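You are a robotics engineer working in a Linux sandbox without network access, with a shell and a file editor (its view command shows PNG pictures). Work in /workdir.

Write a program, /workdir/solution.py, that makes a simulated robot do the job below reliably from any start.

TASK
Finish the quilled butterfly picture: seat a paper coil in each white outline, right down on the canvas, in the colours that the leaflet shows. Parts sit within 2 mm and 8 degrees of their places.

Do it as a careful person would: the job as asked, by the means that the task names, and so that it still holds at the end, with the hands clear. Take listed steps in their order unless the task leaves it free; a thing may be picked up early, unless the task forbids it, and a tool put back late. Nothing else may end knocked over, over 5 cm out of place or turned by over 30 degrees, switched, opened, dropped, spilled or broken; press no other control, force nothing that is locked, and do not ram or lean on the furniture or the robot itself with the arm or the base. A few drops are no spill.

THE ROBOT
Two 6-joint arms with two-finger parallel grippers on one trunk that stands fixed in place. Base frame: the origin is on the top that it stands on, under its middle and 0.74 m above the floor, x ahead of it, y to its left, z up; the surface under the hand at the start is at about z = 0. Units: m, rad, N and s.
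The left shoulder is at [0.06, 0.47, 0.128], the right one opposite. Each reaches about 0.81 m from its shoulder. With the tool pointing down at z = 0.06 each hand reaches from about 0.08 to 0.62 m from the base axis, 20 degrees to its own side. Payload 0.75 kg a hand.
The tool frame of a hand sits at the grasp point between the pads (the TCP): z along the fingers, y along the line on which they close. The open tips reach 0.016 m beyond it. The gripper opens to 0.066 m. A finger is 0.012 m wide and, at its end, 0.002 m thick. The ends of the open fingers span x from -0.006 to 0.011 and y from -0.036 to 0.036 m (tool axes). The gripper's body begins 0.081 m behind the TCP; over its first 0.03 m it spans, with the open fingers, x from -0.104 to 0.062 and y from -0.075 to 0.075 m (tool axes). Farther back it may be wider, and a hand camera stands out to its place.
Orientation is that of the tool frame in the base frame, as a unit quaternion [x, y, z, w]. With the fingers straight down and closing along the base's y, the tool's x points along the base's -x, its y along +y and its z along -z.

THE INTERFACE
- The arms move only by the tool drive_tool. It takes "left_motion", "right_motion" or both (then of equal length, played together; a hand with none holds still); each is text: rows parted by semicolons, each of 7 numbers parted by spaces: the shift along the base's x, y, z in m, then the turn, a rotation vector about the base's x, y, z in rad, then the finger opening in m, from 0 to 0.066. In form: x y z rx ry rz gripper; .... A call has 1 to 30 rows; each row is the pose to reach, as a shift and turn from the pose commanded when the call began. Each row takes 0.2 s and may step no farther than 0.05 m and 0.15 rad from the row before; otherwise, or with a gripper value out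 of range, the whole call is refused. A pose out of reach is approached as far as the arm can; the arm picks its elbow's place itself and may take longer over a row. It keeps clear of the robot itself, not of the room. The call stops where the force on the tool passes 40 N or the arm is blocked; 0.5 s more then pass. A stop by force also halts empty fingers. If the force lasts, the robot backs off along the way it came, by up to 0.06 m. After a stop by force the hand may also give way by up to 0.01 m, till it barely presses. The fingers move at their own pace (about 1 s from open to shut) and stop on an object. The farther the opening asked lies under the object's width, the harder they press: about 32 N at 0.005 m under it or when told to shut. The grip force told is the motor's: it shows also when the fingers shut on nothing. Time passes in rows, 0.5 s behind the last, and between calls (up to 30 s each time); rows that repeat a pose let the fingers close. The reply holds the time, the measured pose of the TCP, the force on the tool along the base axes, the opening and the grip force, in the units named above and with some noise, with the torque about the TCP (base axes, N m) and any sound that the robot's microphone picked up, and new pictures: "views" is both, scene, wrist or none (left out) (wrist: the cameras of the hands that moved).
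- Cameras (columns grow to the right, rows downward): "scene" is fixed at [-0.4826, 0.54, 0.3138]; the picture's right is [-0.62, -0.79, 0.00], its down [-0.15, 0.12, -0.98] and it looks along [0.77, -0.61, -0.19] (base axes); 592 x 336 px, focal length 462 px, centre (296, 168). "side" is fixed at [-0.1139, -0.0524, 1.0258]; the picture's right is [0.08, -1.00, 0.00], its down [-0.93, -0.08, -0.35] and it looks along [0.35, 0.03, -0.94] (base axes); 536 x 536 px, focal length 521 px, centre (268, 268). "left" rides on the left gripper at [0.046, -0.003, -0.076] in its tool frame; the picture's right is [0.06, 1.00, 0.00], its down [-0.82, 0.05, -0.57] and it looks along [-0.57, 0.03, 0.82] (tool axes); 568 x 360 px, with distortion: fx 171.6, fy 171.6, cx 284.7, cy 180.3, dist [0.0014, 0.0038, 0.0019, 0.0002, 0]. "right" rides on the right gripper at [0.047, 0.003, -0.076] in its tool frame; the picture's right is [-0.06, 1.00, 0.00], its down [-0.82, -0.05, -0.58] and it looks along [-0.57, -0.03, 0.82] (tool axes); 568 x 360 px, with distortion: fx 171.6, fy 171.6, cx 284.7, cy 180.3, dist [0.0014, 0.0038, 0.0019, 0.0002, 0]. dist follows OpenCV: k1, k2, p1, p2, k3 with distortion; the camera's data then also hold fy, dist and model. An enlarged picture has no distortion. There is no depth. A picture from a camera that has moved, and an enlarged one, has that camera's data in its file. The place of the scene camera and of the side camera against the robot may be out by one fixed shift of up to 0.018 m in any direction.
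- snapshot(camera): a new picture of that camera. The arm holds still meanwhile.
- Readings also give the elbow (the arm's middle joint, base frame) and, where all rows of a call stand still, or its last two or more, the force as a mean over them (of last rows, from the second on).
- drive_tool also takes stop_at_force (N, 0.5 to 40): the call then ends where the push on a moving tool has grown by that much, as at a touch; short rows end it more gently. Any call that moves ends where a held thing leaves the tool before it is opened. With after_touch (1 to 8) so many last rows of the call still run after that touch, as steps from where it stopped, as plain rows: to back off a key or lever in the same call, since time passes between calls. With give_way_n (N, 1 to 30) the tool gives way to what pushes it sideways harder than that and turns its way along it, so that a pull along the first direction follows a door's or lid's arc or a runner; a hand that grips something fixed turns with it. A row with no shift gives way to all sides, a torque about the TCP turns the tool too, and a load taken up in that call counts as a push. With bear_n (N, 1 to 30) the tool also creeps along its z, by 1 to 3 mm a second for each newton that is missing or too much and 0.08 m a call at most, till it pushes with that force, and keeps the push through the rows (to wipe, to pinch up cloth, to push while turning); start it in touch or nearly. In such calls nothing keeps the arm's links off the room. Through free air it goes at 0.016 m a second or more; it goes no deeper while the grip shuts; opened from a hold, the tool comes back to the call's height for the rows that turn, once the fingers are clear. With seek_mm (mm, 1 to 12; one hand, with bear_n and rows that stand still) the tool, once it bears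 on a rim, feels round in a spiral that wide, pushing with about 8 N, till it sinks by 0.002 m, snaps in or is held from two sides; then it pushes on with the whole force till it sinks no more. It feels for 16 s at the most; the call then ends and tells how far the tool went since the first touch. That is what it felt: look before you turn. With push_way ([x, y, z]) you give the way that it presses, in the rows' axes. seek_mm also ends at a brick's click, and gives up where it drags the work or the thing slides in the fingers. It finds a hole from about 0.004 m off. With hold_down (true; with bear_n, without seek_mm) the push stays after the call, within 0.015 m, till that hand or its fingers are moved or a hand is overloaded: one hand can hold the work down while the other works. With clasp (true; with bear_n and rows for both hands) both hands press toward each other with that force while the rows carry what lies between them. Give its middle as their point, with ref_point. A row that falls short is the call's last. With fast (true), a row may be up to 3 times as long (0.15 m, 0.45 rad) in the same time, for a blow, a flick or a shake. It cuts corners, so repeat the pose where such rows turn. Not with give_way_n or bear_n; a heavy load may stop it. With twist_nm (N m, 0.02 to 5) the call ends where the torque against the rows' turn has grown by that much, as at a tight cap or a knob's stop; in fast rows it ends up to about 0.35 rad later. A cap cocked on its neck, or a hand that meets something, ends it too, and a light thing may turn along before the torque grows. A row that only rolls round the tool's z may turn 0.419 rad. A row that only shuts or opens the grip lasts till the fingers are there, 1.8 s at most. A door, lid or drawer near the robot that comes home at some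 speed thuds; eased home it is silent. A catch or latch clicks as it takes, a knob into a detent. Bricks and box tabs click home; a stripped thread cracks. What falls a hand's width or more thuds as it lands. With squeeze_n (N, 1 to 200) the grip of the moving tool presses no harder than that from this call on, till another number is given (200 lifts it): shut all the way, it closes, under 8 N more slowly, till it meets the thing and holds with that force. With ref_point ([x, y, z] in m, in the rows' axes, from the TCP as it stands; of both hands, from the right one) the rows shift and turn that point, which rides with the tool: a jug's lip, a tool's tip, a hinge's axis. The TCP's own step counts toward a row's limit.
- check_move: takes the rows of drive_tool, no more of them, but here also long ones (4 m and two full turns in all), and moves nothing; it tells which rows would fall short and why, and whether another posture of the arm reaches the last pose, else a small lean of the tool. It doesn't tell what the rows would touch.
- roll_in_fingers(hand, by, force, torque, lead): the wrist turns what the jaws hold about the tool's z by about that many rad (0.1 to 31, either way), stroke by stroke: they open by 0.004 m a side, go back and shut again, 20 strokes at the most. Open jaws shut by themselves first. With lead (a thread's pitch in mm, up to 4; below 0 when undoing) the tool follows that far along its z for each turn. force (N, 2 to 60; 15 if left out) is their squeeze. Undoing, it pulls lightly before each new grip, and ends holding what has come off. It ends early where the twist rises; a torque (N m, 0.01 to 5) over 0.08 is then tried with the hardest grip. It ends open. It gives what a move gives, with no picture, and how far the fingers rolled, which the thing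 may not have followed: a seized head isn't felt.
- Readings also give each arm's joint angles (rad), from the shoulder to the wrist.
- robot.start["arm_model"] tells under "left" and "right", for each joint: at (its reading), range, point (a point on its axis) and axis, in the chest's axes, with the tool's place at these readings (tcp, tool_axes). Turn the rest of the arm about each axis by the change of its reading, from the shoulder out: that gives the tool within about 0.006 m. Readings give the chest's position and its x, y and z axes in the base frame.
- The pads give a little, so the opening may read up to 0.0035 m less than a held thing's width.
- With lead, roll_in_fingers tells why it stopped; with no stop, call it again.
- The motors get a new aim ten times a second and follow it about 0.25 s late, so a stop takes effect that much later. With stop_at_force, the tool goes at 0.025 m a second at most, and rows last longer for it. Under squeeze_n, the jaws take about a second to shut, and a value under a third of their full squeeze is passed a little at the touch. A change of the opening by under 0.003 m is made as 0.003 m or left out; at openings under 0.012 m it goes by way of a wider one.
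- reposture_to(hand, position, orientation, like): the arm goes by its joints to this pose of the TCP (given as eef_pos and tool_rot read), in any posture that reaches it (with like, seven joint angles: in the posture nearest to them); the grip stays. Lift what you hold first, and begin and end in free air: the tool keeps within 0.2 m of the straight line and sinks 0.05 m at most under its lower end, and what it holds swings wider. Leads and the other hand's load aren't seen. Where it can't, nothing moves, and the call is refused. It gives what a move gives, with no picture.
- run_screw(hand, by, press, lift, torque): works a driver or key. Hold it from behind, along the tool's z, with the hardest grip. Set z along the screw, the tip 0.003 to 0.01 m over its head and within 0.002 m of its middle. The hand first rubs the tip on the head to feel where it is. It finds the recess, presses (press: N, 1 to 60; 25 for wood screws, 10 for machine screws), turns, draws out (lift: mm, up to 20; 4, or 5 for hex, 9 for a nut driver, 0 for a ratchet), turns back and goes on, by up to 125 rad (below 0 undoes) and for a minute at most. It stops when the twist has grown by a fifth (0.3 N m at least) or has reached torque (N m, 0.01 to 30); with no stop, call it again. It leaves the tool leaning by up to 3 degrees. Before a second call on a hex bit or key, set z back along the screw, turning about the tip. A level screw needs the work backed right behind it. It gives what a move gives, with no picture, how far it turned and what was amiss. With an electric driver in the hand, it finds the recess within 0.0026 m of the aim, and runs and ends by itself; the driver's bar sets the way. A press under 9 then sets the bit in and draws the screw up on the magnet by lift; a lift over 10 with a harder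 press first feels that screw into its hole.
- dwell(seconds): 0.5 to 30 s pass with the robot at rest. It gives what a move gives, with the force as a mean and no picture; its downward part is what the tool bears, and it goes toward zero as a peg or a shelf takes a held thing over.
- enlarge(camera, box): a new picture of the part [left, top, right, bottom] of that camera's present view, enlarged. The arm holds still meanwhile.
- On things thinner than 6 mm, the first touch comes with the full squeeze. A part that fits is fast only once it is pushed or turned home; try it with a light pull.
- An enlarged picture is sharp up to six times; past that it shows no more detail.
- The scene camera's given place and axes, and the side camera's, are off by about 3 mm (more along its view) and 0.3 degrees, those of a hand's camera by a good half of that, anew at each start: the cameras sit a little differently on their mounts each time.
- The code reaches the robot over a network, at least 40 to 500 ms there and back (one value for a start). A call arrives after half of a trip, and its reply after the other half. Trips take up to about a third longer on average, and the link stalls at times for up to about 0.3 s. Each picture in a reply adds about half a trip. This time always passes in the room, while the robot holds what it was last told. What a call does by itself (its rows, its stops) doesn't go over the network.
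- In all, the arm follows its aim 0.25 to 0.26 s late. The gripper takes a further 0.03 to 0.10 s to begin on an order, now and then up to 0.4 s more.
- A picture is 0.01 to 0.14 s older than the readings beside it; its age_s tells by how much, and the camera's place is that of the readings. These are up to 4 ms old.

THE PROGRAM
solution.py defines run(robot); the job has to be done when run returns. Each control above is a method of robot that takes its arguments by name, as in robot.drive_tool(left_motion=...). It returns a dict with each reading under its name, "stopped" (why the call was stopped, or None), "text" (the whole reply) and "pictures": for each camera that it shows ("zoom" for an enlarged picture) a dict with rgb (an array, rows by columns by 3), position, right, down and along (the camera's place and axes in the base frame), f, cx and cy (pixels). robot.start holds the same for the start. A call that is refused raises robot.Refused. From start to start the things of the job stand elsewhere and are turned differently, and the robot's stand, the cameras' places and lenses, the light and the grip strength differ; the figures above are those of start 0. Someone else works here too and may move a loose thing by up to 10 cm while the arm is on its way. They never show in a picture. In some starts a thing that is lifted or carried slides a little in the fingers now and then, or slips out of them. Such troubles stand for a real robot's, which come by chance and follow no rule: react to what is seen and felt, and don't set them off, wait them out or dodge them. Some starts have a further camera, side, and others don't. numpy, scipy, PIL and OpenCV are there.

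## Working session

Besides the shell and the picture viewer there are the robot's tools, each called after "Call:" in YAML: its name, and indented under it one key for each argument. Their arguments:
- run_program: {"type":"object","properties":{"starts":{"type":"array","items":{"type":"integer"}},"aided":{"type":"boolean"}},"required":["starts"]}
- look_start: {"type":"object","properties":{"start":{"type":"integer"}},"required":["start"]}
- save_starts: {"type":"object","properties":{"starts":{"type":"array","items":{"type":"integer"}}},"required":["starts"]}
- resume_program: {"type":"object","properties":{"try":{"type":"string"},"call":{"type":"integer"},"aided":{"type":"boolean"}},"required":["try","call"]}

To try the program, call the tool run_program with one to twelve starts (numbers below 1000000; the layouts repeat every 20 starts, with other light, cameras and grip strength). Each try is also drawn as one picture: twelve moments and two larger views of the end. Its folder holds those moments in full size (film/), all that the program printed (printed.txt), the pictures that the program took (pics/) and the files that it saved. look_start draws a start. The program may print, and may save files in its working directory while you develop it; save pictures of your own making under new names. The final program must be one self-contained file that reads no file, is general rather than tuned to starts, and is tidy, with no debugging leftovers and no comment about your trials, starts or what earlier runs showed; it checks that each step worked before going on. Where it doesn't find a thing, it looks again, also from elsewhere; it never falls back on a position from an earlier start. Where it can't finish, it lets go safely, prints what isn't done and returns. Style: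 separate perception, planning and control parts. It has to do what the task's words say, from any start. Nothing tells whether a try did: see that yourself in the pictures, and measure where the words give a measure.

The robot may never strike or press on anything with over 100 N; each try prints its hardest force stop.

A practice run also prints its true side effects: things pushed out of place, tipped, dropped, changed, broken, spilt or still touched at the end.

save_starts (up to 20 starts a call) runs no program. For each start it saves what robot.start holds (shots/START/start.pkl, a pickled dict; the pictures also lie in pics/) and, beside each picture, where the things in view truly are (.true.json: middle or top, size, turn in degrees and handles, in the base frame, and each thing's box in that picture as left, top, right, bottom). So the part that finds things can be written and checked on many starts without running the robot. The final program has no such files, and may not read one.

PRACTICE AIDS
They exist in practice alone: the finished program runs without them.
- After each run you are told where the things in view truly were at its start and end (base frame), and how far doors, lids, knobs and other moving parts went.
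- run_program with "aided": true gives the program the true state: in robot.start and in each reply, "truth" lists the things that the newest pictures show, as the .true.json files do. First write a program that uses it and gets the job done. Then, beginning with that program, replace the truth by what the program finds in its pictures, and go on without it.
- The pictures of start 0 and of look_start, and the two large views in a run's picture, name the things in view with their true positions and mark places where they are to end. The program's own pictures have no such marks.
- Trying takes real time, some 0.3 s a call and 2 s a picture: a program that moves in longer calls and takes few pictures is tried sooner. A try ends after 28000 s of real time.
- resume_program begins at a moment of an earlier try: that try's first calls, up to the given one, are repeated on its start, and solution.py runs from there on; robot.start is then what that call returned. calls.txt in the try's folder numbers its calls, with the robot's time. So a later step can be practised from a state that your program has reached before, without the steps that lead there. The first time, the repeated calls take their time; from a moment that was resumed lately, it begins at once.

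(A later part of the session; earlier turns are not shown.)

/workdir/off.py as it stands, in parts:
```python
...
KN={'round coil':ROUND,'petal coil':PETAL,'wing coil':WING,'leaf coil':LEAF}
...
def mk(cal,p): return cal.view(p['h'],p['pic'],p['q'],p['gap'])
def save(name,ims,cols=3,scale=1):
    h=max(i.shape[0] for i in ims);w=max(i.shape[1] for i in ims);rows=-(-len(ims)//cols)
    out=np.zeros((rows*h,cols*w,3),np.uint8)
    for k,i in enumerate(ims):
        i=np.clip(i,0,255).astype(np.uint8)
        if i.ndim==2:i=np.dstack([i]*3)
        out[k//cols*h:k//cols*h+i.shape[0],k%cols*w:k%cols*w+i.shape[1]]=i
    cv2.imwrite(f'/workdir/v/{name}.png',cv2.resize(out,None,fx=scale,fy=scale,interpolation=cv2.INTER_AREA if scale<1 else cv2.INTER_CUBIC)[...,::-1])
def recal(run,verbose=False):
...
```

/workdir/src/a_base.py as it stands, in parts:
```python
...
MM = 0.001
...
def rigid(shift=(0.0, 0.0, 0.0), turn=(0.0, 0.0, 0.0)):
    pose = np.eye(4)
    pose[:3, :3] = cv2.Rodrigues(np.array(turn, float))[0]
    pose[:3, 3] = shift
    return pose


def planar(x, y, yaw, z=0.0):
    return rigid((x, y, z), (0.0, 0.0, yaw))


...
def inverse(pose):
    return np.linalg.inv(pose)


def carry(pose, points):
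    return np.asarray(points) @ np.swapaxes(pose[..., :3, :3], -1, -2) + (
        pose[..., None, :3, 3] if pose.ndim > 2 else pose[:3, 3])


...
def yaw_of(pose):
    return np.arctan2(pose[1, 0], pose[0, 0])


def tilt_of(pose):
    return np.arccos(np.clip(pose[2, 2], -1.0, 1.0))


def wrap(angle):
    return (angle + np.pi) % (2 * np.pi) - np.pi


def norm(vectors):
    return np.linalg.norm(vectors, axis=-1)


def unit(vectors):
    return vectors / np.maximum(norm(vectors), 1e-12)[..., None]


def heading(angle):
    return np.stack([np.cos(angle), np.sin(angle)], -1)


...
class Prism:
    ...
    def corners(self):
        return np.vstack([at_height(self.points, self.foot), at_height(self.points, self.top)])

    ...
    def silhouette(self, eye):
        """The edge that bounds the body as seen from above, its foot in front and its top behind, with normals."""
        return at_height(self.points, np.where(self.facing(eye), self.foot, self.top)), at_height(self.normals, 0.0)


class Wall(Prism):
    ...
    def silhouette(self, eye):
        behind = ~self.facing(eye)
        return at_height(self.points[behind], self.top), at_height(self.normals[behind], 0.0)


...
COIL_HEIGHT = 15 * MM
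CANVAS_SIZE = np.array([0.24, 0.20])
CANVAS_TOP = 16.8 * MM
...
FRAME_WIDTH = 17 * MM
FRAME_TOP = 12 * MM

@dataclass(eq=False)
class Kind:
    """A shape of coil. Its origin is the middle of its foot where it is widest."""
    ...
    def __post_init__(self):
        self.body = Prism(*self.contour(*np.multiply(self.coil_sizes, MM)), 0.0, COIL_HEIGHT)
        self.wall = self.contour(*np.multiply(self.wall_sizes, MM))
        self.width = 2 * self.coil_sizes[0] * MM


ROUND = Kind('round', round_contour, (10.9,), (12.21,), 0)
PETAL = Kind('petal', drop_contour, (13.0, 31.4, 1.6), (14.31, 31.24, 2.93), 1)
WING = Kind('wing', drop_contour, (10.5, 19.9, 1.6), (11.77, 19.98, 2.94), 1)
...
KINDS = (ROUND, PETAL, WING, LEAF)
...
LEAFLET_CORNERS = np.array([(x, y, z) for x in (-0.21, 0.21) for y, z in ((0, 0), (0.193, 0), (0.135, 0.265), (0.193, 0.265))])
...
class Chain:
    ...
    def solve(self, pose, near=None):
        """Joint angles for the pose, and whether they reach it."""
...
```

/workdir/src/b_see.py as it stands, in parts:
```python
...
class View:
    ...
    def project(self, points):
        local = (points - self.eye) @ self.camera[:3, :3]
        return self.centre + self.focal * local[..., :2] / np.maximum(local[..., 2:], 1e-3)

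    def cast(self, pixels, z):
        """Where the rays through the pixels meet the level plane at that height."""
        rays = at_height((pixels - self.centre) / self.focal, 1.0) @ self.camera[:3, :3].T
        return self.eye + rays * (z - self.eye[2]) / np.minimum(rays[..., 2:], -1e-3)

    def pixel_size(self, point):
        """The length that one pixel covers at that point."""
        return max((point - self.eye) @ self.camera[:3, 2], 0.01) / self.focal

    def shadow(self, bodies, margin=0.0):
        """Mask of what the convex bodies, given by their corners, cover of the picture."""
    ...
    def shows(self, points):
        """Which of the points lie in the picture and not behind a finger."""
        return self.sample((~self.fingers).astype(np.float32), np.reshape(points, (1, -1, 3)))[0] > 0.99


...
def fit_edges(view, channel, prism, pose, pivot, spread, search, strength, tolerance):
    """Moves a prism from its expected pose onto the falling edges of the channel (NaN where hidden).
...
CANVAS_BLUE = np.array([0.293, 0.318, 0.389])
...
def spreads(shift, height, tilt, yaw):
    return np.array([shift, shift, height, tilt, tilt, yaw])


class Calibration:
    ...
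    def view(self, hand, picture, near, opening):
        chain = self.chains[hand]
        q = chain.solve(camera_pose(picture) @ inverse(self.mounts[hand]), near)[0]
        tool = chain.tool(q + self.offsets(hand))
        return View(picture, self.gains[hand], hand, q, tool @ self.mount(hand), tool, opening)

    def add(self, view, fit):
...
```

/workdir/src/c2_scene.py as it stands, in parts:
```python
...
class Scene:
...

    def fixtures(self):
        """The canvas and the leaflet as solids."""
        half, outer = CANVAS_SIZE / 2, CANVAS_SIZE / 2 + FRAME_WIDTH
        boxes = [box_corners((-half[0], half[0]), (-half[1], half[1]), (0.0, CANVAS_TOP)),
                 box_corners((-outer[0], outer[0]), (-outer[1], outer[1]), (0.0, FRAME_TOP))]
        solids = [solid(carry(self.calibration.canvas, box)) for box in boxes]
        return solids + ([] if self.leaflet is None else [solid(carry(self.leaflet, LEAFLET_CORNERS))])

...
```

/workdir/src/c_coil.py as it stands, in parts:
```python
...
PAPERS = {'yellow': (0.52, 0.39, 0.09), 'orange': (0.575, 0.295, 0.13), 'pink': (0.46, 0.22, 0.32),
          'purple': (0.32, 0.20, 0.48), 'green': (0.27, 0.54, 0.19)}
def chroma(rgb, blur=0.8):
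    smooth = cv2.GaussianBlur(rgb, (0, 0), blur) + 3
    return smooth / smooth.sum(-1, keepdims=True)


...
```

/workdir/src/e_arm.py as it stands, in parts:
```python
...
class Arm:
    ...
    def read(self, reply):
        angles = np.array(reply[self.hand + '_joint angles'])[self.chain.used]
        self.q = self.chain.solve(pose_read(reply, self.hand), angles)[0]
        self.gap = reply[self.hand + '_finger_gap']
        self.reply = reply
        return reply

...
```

View /workdir/v/m.png

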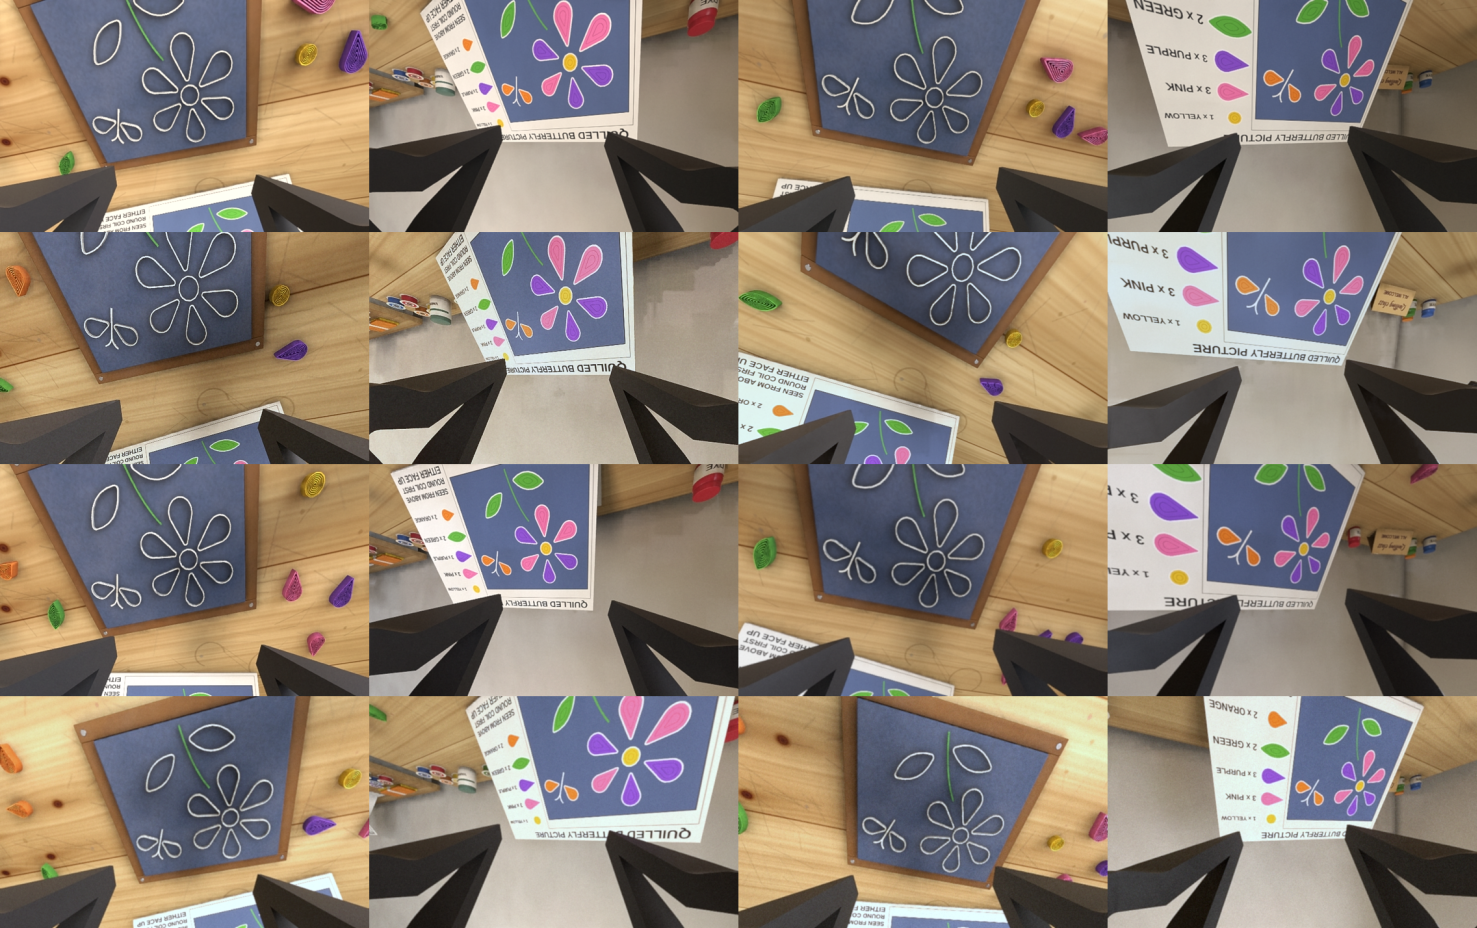

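```bash
cd /workdir && cat > t2.py <<'E'
from off import *
ims=[];cl=[]
for run in('020_start0','020_start5','020_start7','020_start12'):
    L,st,cal,pics=recal(run)
    for p in pics:
        if p['what']=='survey' and run in('020_start0','020_start5'): ims.append(mk(cal,p).rgb)
        if p['what'].startswith('close') and run=='020_start0': cl.append(mk(cal,p).rgb)
save('m',ims,4,.65);save('m2',cl,4,.65)
E
OMP_NUM_THREADS=1 python3 t2.py
```

```text
(no output)
```

View /workdir/v/m.png

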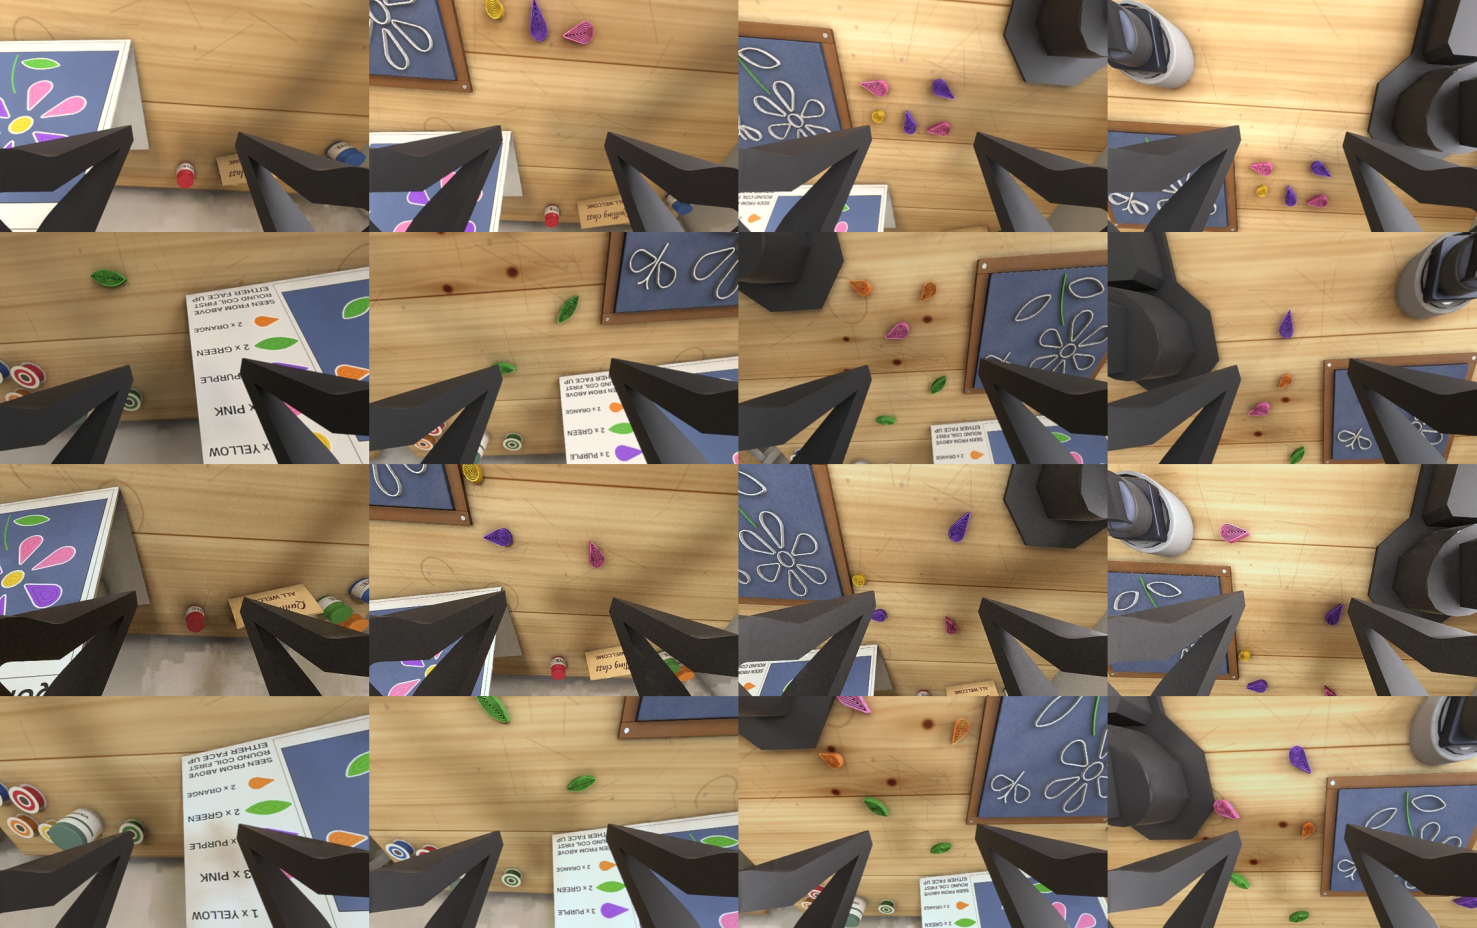

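View /workdir/v/m2.png

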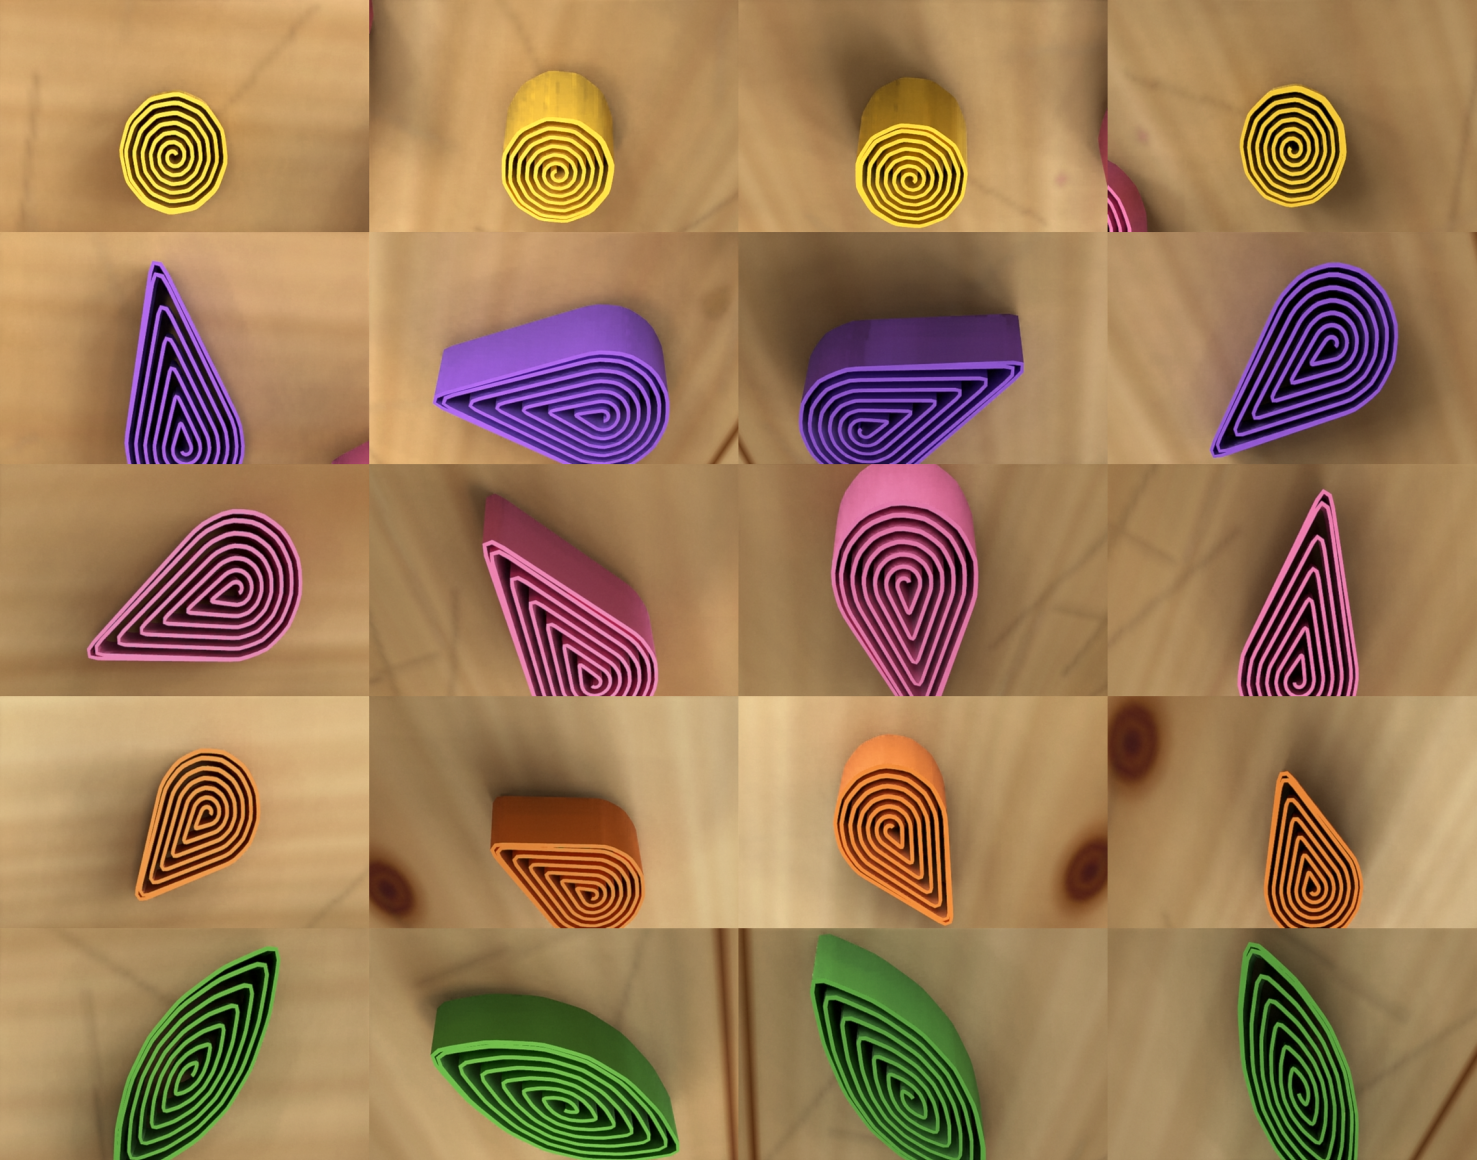

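```bash
cd /workdir && cat > t4.py <<'E'
from off import *
# chroma statistics of coils and grounds after white balance
acc={}
for run in('020_start0','020_start5','020_start7','020_start12'):
    L,st,cal,pics=recal(run)
    T=[t for t in st['truth'] if t['name'] in KN]
    for p in pics:
        if p['what']!='survey': continue
        v=mk(cal,p);c=chroma(v.rgb)
        for t in T:
            k=KN[t['name']];P=planar(*t['centre'][:2],np.radians(t['yaw']+180))@rigid((-{PETAL:.01,WING:.0055}.get(k,0),0,0))
            pts=carry(P,k.body.corners())
            if not v.shows(pts).all(): continue
            m=v.shadow([pts]);x=c[m];x=x[norm(x-(.425,.342,.233))>.07]
            if len(x)<40: continue
            med=np.median(x,0);n=min(PAPERS,key=lambda n:norm(med-PAPERS[n]))
            acc.setdefault(n,[]).append(np.r_[med,np.percentile(norm(x-med),80),np.median(v.rgb[m].sum(1))/np.median(v.rgb[~v.fingers].sum(1))])
for n,x in acc.items(): x=np.array(x);print(n,len(x),np.median(x,0),x.min(0),x.max(0))
E
OMP_NUM_THREADS=1 python3 t4.py
```

```text
pink 23 [0.465 0.227 0.307 0.032 0.796] [0.42  0.22  0.286 0.024 0.577] [0.49  0.251 0.328 0.054 1.028]
yellow 9 [0.493 0.386 0.125 0.034 0.843] [0.467 0.379 0.117 0.03  0.736] [0.495 0.395 0.136 0.041 0.99 ]
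purple 19 [0.331 0.208 0.461 0.07  0.639] [0.325 0.203 0.438 0.051 0.415] [0.344 0.218 0.471 0.103 0.873]
green 17 [0.302 0.487 0.209 0.055 0.563] [0.289 0.478 0.2   0.031 0.493] [0.311 0.5   0.222 0.067 0.759]
orange 13 [0.555 0.304 0.141 0.043 0.719] [0.515 0.299 0.134 0.03  0.634] [0.567 0.321 0.162 0.055 0.856]
```

```bash
cd /workdir && cat > src/c_coil.py <<'E'


# ======================================================================================================
# Perception: coils
# ======================================================================================================

# Shares of red, green and blue in each colour of paper, and in what lies round the coils.
PAPERS = {'yellow': (0.495, 0.386, 0.119), 'orange': (0.56, 0.30, 0.14), 'pink': (0.465, 0.225, 0.31),
          'purple': (0.33, 0.205, 0.465), 'green': (0.30, 0.49, 0.21)}
GROUNDS = {'canvas': CANVAS_BLUE, 'wood': (0.43, 0.342, 0.228), 'frame': (0.48, 0.315, 0.205),
           'grey': (0.335, 0.335, 0.33)}


@dataclass(eq=False)
class Coil:
    kind: Kind
    colour: str
    pose: np.ndarray
    failures: int = 0

    @property
    def middle(self):
        return carry(self.pose, (self.kind.centre, 0.0, COIL_HEIGHT / 2))

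    def corners(self):
        return carry(self.pose, self.kind.body.corners())

    def distance(self, points):
        local, body = carry(inverse(self.pose), points), self.kind.body
        beside = (local[..., :2] @ body.normals.T - (body.points * body.normals).sum(1)).max(-1)
        return np.maximum(beside, local[..., 2] - COIL_HEIGHT)


def chroma(rgb):
    smooth = cv2.GaussianBlur(rgb, (0, 0), 0.8) + 3
    return smooth / smooth.sum(-1, keepdims=True)


def colour_masks(view):
    """For each colour of paper or ground, the pixels that are nearest to it."""
    colours = {**PAPERS, **GROUNDS}
    nearest = norm(chroma(view.rgb)[..., None, :] - np.array(list(colours.values()), np.float32)).argmin(-1)
    return {name: nearest == index for index, name in enumerate(colours)}


def filled(image, view, point):
    """The image with the dark gaps between the turns of a coil near that point closed."""
    size = int(np.clip(2.2 * MM / view.pixel_size(point), 2, 24)) | 1
    return cv2.morphologyEx(image, cv2.MORPH_CLOSE, cv2.getStructuringElement(cv2.MORPH_ELLIPSE, (size, size)))


def fit_coil(view, coil, spread, search, bodies=()):
    """The pose of a coil from the border of its colour, starting from its expected pose; None if it isn't there."""
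    shares = chroma(view.rgb)
    hidden = view.fingers | view.shadow(bodies)
    inside = shares[view.shadow([coil.corners()]) & ~hidden]
    paper = inside[norm(inside - PAPERS[coil.colour]) < 0.08]
    if len(paper) < 20 + 0.2 * len(inside):
        return None
    likeness = filled(-norm(shares - np.median(paper, 0)).astype(np.float32), view, coil.middle)
    fit = fit_edges(view, np.where(hidden, np.nan, likeness), coil.kind.body, coil.pose, coil.middle, spread, search,
                    0.012, 0.5 * MM)
    return fit if fit.matched > 12 and fit.share > 0.6 else None


def paper_contrast(view, colour):
    """A channel that is linear in the picture's values, so that blur does not shift its edges, and in which only
    this colour of paper stands out from white and from the canvas."""
    white = np.full(3, 1 / 3)
    clutter = 10 * np.outer(white, white) + np.outer(CANVAS_BLUE, CANVAS_BLUE) + 3e-4 * np.eye(3)
    weights = unit(np.linalg.solve(clutter, PAPERS[colour] - white))
    return cv2.GaussianBlur(view.rgb @ weights.astype(np.float32), (0, 0), 0.8)


def match_shape(view, colour, outline, ground):
    """The upright coil whose silhouette is most like the outline of a blob, and by how much they differ."""
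    directions = heading(np.arange(32) * np.pi / 16)
    extent = (outline @ directions.T).max(0) + 0.5
    middle = cv2.minAreaRect(outline.astype(np.float32))[0]
    height = ground(view.cast(np.array(middle), CANVAS_TOP + COIL_HEIGHT / 2))
    x, y, _ = centre = view.cast(np.array(middle), height + COIL_HEIGHT / 2)
    best = (np.inf, None)
    for kind in KINDS:
        yaws = np.arange(0, 2 * np.pi / kind.symmetry, 0.1) if kind.symmetry else [0.0]
        poses = np.array([planar(x, y, yaw, height) @ rigid((-kind.centre, 0.0, 0.0)) for yaw in yaws])
        excess = extent - (view.project(carry(poses, kind.body.corners())) @ directions.T).max(1)
        shifts = excess @ directions / 16
        errors = (excess - shifts @ directions.T).std(1) + 0.7 * np.abs(excess.mean(1))
        i = errors.argmin()
        pose = rigid(view.cast(middle + shifts[i], centre[2]) - centre) @ poses[i]
        best = min(best, (errors[i] * view.pixel_size(centre), Coil(kind, colour, pose)), key=lambda match: match[0])
    return best


def find_coils(view, ground, bodies=()):
    """The coils that the view shows whole. ground gives the height of what lies under a point."""
    blocked = view.fingers | view.shadow(bodies, 5 * MM)
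    blocked[[0, -1]] = blocked[:, [0, -1]] = True
    masks, coils = colour_masks(view), []
    for colour in PAPERS:
        mask = filled(masks[colour].astype(np.uint8), view, view.cast(np.flip(blocked.shape) * (0.5, 0.3), 0.0))
        mask = cv2.morphologyEx(mask, cv2.MORPH_OPEN, np.ones((3, 3), np.uint8))
        for outline in cv2.findContours(mask, cv2.RETR_EXTERNAL, cv2.CHAIN_APPROX_NONE)[0]:
            area, outline = cv2.contourArea(outline), outline[:, 0]
            pixel = view.pixel_size(view.cast(outline.mean(0), 0.01))
            if (area * pixel ** 2 < 150 * MM ** 2 or pixel > 2.2 * MM or blocked[outline[:, 1], outline[:, 0]].any()
                    or area < 0.75 * cv2.contourArea(cv2.convexHull(outline))):
                continue
            error, coil = match_shape(view, colour, outline, ground)
            if error < 1.2 * MM + 0.5 * pixel:
                fit = fit_coil(view, coil, spreads(5 * MM, 0.5 * MM, 0.003, 0.2), 3 * MM)
                if fit:
                    coils.append(Coil(coil.kind, colour, levelled(fit.pose, coil.pose[2, 3])))
    return coils
E
python3 - <<'E'
s=open('/workdir/src/a_base.py').read()
s=s.replace('''        self.width = 2 * self.coil_sizes[0] * MM
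''','''        self.width = 2 * self.coil_sizes[0] * MM
        self.centre = (self.body.points[:, 0].min() + self.body.points[:, 0].max()) / 2
''')
s=s.replace('''def tilt_of(''','''def levelled(pose, z):
    return planar(*pose[:2, 3], yaw_of(pose), z)


def tilt_of(''')
open('/workdir/src/a_base.py','w').write(s)
s=open('/workdir/src/c2_scene.py').read()
a=s.index('@dataclass(eq=False)\nclass Coil');b=s.index('@dataclass(eq=False)\nclass Outline')
s=s[:a]+s[b:]
s=s.replace('''    def fixtures(self):''','''    def ground(self, point):
        """The height of the table, the frame or the canvas under the point."""
        canvas = self.calibration.canvas
        beyond = (np.abs(carry(inverse(canvas), point)[:2]) - CANVAS_SIZE / 2).max()
        return canvas[2, 3] + (CANVAS_TOP if beyond < 0 else FRAME_TOP if beyond < FRAME_WIDTH else 0.0)

    def fixtures(self):''')
open('/workdir/src/c2_scene.py','w').write(s)
E
cat >> off.py <<'E'
def true_pose(t):
    k=KN[t['name']];return planar(*t['centre'][:2],np.radians(t['yaw']+180))@rigid((-k.centre,0,0))
def true_leaflet(T):
    l=[t for t in T if t['name']=='leaflet'][0];return planar(*l['centre'][:2],np.radians(l['yaw']))@rigid((0,-.0965,0))
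def draw(v,coils,col=(0,255,255)):
    im=np.clip(v.rgb,0,255).astype(np.uint8).copy()
    for c in coils:
        e,_=c.kind.body.silhouette(carry(inverse(c.pose),v.eye))
        for p in v.project(carry(c.pose,e)): cv2.circle(im,(int(round(p[0])),int(round(p[1]))),1 if v.pixel_size(c.middle)<.0005 else 0,col,-1)
    return im
E
cat > t4.py <<'E'
from off import *
ims=[]
for run in('020_start0','020_start5','020_start7','020_start12'):
    L,st,cal,pics=recal(run);sc=Scene(cal)
    T=[t for t in st['truth'] if t['name'] in KN];lf=carry(true_leaflet(st['truth']),LEAFLET_CORNERS);seen={}
    for p in pics:
        v=mk(cal,p);t0=time.time();cs=find_coils(v,sc.ground,[lf]);dt=time.time()-t0
        found=set()
        for c in cs:
            i=np.argmin([norm(c.middle[:2]-t['centre'][:2]) for t in T]);t=T[i];d=c.middle[:2]-t['centre'][:2];found.add(i)
            dy=wrap((yaw_of(c.pose)-yaw_of(true_pose(t)))*c.kind.symmetry)/max(c.kind.symmetry,1)
            if norm(d)>.012 or KN[t['name']] is not c.kind or abs(dy)>.15: print('  BAD',run,p['n'],p['what'],c.kind.name,c.colour,c.middle,t['name'],d*1e3,np.degrees(dy))
            elif p['what']=='survey': seen.setdefault(i,[]).append(np.r_[d*1e3,np.degrees(dy)].round())
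        for i,t in enumerate(T):
            pts=carry(true_pose(t),KN[t['name']].body.corners())
            if i not in found and v.shows(pts).all(): print('  miss',run,p['n'],p['what'],t['name'],t['centre'],round(v.pixel_size(pts[0])*1e3,2))
        if p['what']=='survey' and run in sys.argv: ims.append(draw(v,cs))
    print(run,dt)
    for i,t in enumerate(T): print('   ',t['name'],t['centre'],seen.get(i))
if ims: save('m',ims,3,.9)
E
OMP_NUM_THREADS=1 python3 t4.py | sed 's/array//g'
```

```text
  miss 020_start0 17 cal wing coil [0.148, -0.245, 0.008] 0.77
  BAD 020_start0 32 leaflet leaf green [ 0.415 -0.385  0.008] leaf coil [ -5.56  -19.934] 2.9174128317201813
  miss 020_start0 40 survey petal coil [0.184, 0.288, 0.008] 1.35
  miss 020_start0 40 survey petal coil [0.246, 0.226, 0.008] 1.45
  miss 020_start0 47 close round round coil [0.237, 0.167, 0.008] 0.13
  BAD 020_start0 73 survey petal green [ 0.418 -0.368  0.008] leaf coil [-2.795 -3.084] 179.60230046466097
  miss 020_start0 73 survey leaf coil [0.321, -0.228, 0.008] 1.54
  miss 020_start0 73 survey wing coil [0.148, -0.245, 0.008] 1.11
  miss 020_start0 75 survey petal coil [0.047, -0.233, 0.008] 1.19
  miss 020_start0 75 survey wing coil [0.148, -0.245, 0.008] 1.32
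020_start0 0.07190465927124023
    round coil [0.237, 0.167, 0.008] [([2., 1., 0.]), ([2., 3., 0.])]
    petal coil [0.256, 0.286, 0.008] [([ 2., -3., -2.]), ([3., 1., 3.]), ([3., 3., 2.])]
    petal coil [0.184, 0.288, 0.008] [([3., 1., 1.])]
    petal coil [0.047, -0.233, 0.008] None
    petal coil [0.186, 0.165, 0.008] [([1., 1., 1.]), ([1., 3., 2.])]
    petal coil [0.206, -0.303, 0.008] [([-5., -1., -0.]), ([-4.,  0., -1.])]
    petal coil [0.246, 0.226, 0.008] [([1., 1., 0.])]
    leaf coil [0.321, -0.228, 0.008] [([-2., -2., -2.])]
    leaf coil [0.421, -0.365, 0.008] [([-4., -3.,  3.])]
    wing coil [0.148, -0.245, 0.008] None
    wing coil [0.135, -0.35, 0.008] [([-4.,  1., -1.])]
  miss 020_start5 10 cal wing coil [0.149, -0.201, 0.008] 0.97
  miss 020_start5 17 cal wing coil [0.149, -0.201, 0.008] 0.76
  miss 020_start5 23 cal round coil [0.236, 0.127, 0.008] 0.98
  miss 020_start5 38 survey petal coil [0.332, 0.318, 0.008] 1.58
  miss 020_start5 40 survey petal coil [0.314, 0.15, 0.008] 1.54
  miss 020_start5 73 survey wing coil [0.149, -0.201, 0.008] 1.0
  miss 020_start5 73 survey wing coil [0.177, -0.404, 0.008] 1.12
  miss 020_start5 75 survey leaf coil [0.36, -0.219, 0.008] 1.6
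020_start5 0.0767526626586914
    round coil [0.236, 0.127, 0.008] [([1., 0., 0.]), ([0., 2., 0.])]
    petal coil [0.332, 0.318, 0.008] [([-1.,  0., -0.])]
    petal coil [0.14, 0.307, 0.008] [([-1.,  1.,  0.]), ([-2.,  3., -3.])]
    petal coil [0.038, -0.211, 0.008] [([ 1., -4.,  2.])]
    petal coil [0.009, 0.123, 0.008] [([ 1., -1.,  0.])]
    petal coil [0.11, -0.345, 0.008] [([ 3., -3.,  2.])]
    petal coil [0.314, 0.15, 0.008] [([ 1., -1., -0.])]
    leaf coil [0.36, -0.219, 0.008] [([ 2., -1.,  4.]), ([ 3., -1.,  5.])]
    leaf coil [0.258, -0.349, 0.008] [([ 3., -2.,  1.])]
    wing coil [0.149, -0.201, 0.008] [([ 1., -4., -2.])]
    wing coil [0.177, -0.404, 0.008] None
  miss 020_start7 36 survey petal coil [0.344, 0.304, 0.008] 1.2
  miss 020_start7 36 survey petal coil [0.348, 0.243, 0.008] 1.22
  BAD 020_start7 38 survey wing pink [0.442 0.219 0.009] petal coil [-1.161 -0.165] -0.6272596442368595
  BAD 020_start7 38 survey wing purple [0.344 0.243 0.009] petal coil [-4.258  0.485] 0.6571611875446437
  miss 020_start7 38 survey petal coil [0.344, 0.304, 0.008] 1.56
  miss 020_start7 44 close round round coil [0.208, 0.171, 0.008] 0.13
  miss 020_start7 50 close round round coil [0.208, 0.171, 0.008] 0.14
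  miss 020_start7 61 close petal petal coil [0.322, 0.164, 0.008] 0.15
  BAD 020_start7 73 survey petal green [ 0.221 -0.322  0.009] leaf coil [-7.455 -0.024] -1.2281663036377846
  miss 020_start7 73 survey leaf coil [0.292, -0.228, 0.008] 1.49
  miss 020_start7 75 survey petal coil [0.017, -0.2, 0.008] 1.15
  miss 020_start7 75 survey leaf coil [0.292, -0.228, 0.008] 1.52
  miss 020_start7 75 survey wing coil [0.025, -0.327, 0.008] 1.18
020_start7 0.07937479019165039
    round coil [0.208, 0.171, 0.008] [([-4., -1.,  0.]), ([-4.,  0.,  0.])]
    petal coil [0.443, 0.219, 0.008] [([-3., -2.,  1.]), ([-3., -1., -1.])]
    petal coil [0.344, 0.304, 0.008] None
    petal coil [0.017, -0.2, 0.008] None
    petal coil [0.322, 0.164, 0.008] [([-3., -2., -0.]), ([-4., -2.,  1.])]
    petal coil [0.257, -0.436, 0.008] [([-3.,  1., -0.])]
    petal coil [0.348, 0.243, 0.008] None
    leaf coil [0.292, -0.228, 0.008] [([-4.,  1., -1.])]
    leaf coil [0.228, -0.322, 0.008] [([-2., -1.,  0.])]
    wing coil [0.213, -0.253, 0.008] [([-3., -2., -1.]), ([-2., -4.,  2.])]
    wing coil [0.025, -0.327, 0.008] None
  miss 020_start12 4 cal petal coil [0.344, 0.203, 0.008] 0.97
  miss 020_start12 30 first petal coil [0.344, 0.203, 0.008] 1.04
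  miss 020_start12 30 first wing coil [0.175, -0.222, 0.008] 0.91
  miss 020_start12 38 survey petal coil [0.344, 0.203, 0.008] 1.52
  miss 020_start12 42 close round round coil [0.285, 0.228, 0.008] 0.15
  miss 020_start12 53 close petal petal coil [0.344, 0.203, 0.008] 0.14
  miss 020_start12 69 survey leaf coil [0.406, -0.368, 0.008] 1.07
  miss 020_start12 73 survey leaf coil [0.351, -0.283, 0.008] 1.52
  miss 020_start12 73 survey leaf coil [0.406, -0.368, 0.008] 1.78
  miss 020_start12 73 survey wing coil [0.175, -0.222, 0.008] 1.15
  BAD 020_start12 75 survey round orange [ 0.17  -0.224  0.009] wing coil [-4.839 -1.594] 0.0
  miss 020_start12 75 survey petal coil [0.059, -0.073, 0.008] 1.18
  miss 020_start12 77 close wing wing coil [0.232, -0.254, 0.008] 0.15
  miss 020_start12 85 close wing wing coil [0.232, -0.254, 0.008] 0.14
  miss 020_start12 90 close leaf leaf coil [0.351, -0.283, 0.008] 0.13
  miss 020_start12 93 close leaf leaf coil [0.351, -0.283, 0.008] 0.13
  miss 020_start12 96 close leaf leaf coil [0.351, -0.283, 0.008] 0.15
020_start12 0.07265615463256836
    round coil [0.285, 0.228, 0.008] [([-4.,  1.,  0.]), ([-5., -0.,  0.]), ([-5., -1.,  0.])]
    petal coil [0.359, 0.287, 0.008] [([-4., -0.,  0.]), ([-5., -1.,  2.])]
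    petal coil [0.308, 0.361, 0.008] [([-3.,  1., -0.])]
    petal coil [0.059, -0.073, 0.008] None
    petal coil [0.246, 0.284, 0.008] [([-5.,  1., -1.]), ([-6., -1.,  0.]), ([-6., -2., -1.])]
    petal coil [0.194, -0.355, 0.008] [([-11.,   0.,   0.])]
    petal coil [0.344, 0.203, 0.008] [([-5., -1., -0.])]
    leaf coil [0.351, -0.283, 0.008] [([-11.,   0.,  -1.])]
    leaf coil [0.406, -0.368, 0.008] None
    wing coil [0.232, -0.254, 0.008] [([-10.,  -0.,   5.]), ([-9.,  0., -2.])]
    wing coil [0.175, -0.222, 0.008] None
```

```bash
cd /workdir && cat > t5.py <<'E'
from off import *
ims=[]
pal={'yellow':(255,255,0),'orange':(255,120,0),'pink':(255,100,200),'purple':(130,0,255),'green':(0,255,0),'canvas':(0,0,120),'wood':(150,130,100),'frame':(90,50,30),'grey':(70,70,70)}
for run,n in(('020_start0',75),('020_start7',38),('020_start12',73),('020_start5',73)):
    L,st,cal,pics=recal(run);p=[p for p in pics if p['n']==n][0];v=mk(cal,p);m=colour_masks(v);im=np.zeros(v.rgb.shape)
    for k in m: im[m[k]]=pal[k]
    ims+=[v.rgb,im]
save('m',ims,2,1.2)
E
OMP_NUM_THREADS=1 python3 t5.py
```

```text
(no output)
```

View /workdir/v/m.png

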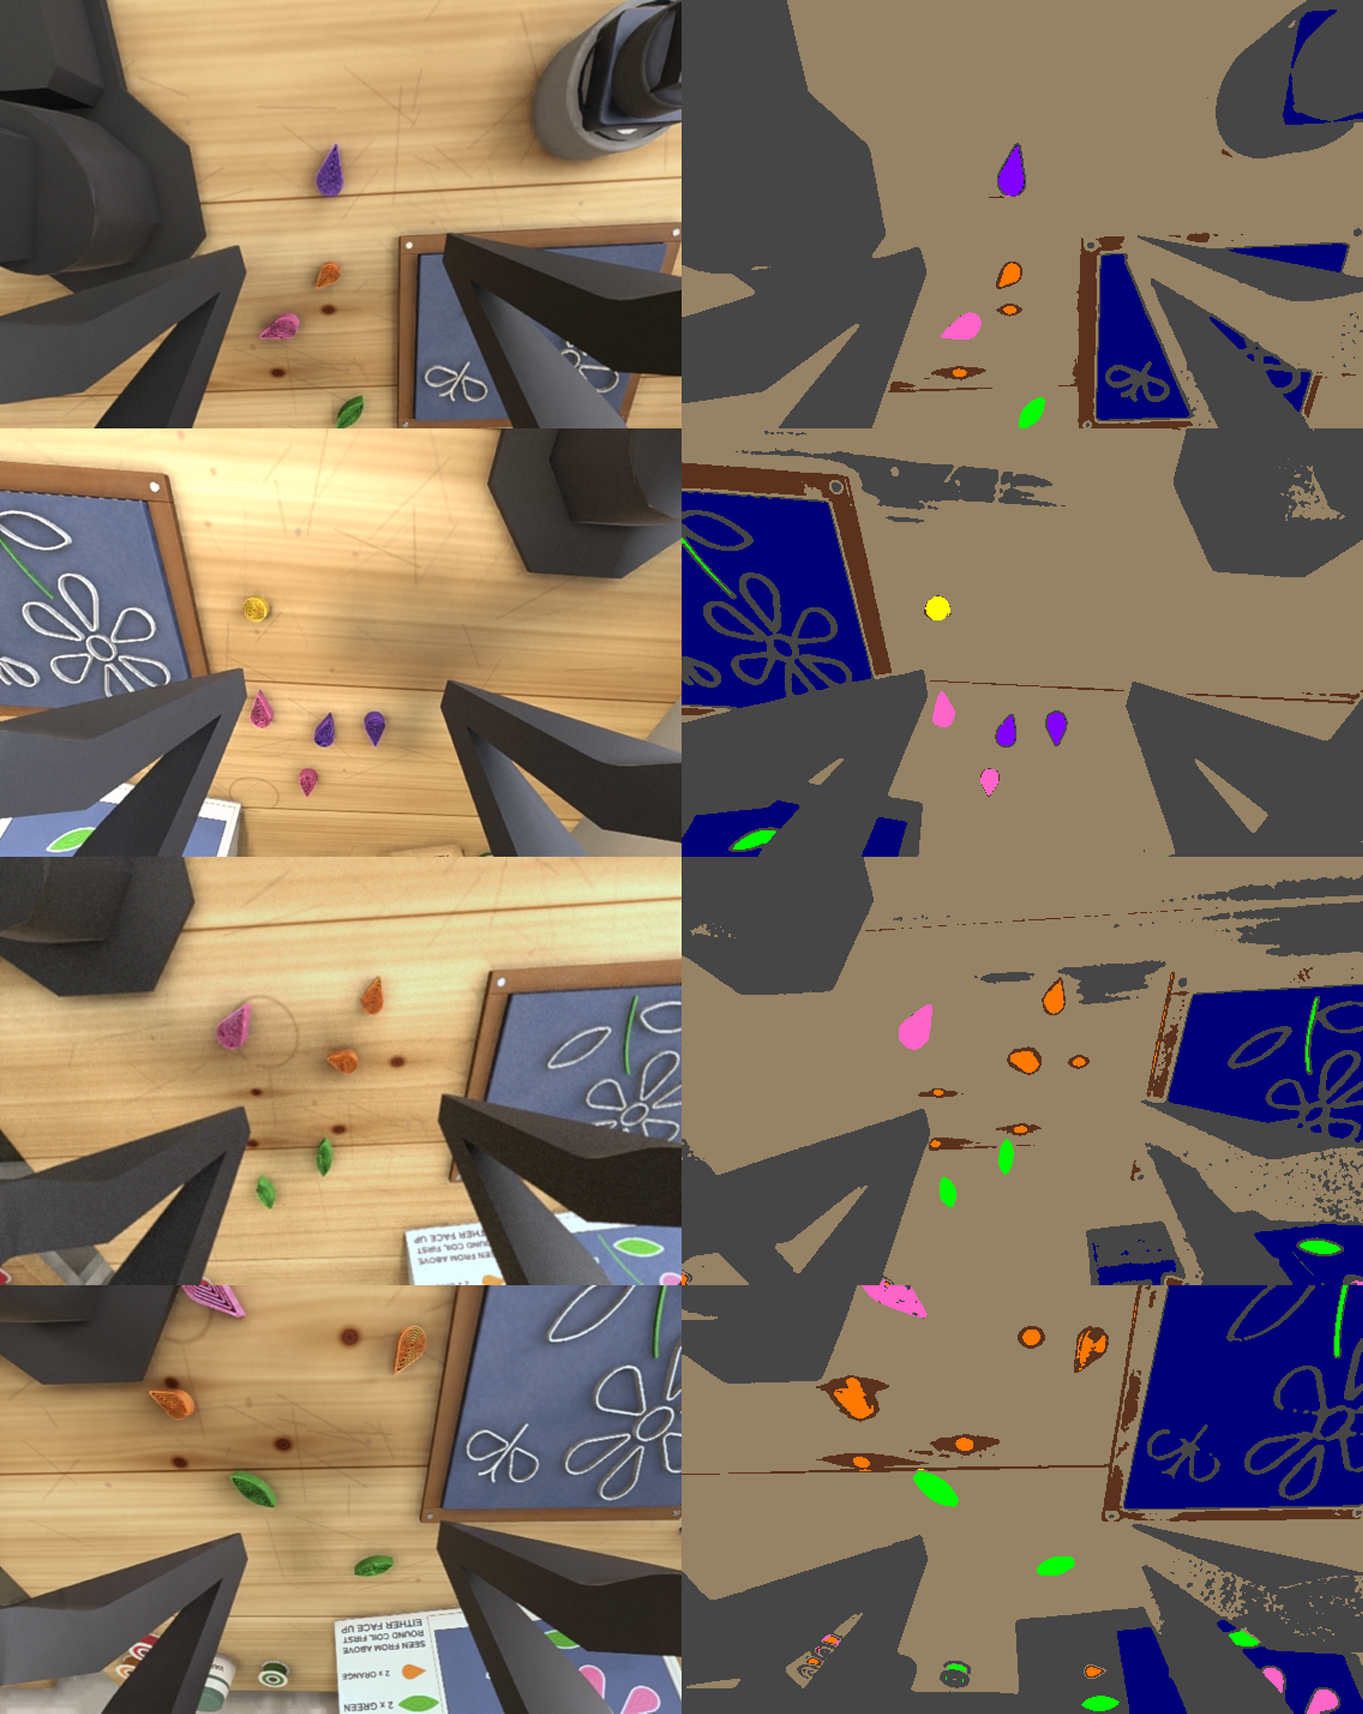

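```bash
cd /workdir && cat > t5.py <<'E'
from off import *
ims=[]
for run,n in(('020_start0',75),('020_start12',73),('020_start5',73),('020_start5',10),('020_start0',17),('020_start12',77),('020_start12',85),('020_start0',100)):
    L,st,cal,pics=recal(run);p=[p for p in pics if p['n']>=n][0];v=mk(cal,p)
    x=cv2.GaussianBlur(v.rgb,(0,0),.8);a=x[...,0]-1.85*x[...,2]
    br=cv2.medianBlur(np.clip(x.max(2),0,255).astype(np.uint8),61 if v.focal<500 else 255).astype(float)
    ims+=[v.rgb,cv2.applyColorMap(np.clip(a/br*300,0,255).astype(np.uint8),cv2.COLORMAP_JET)[...,::-1]]
save('m',ims,4,.68)
E
OMP_NUM_THREADS=1 python3 t5.py
```

```text
(no output)
```

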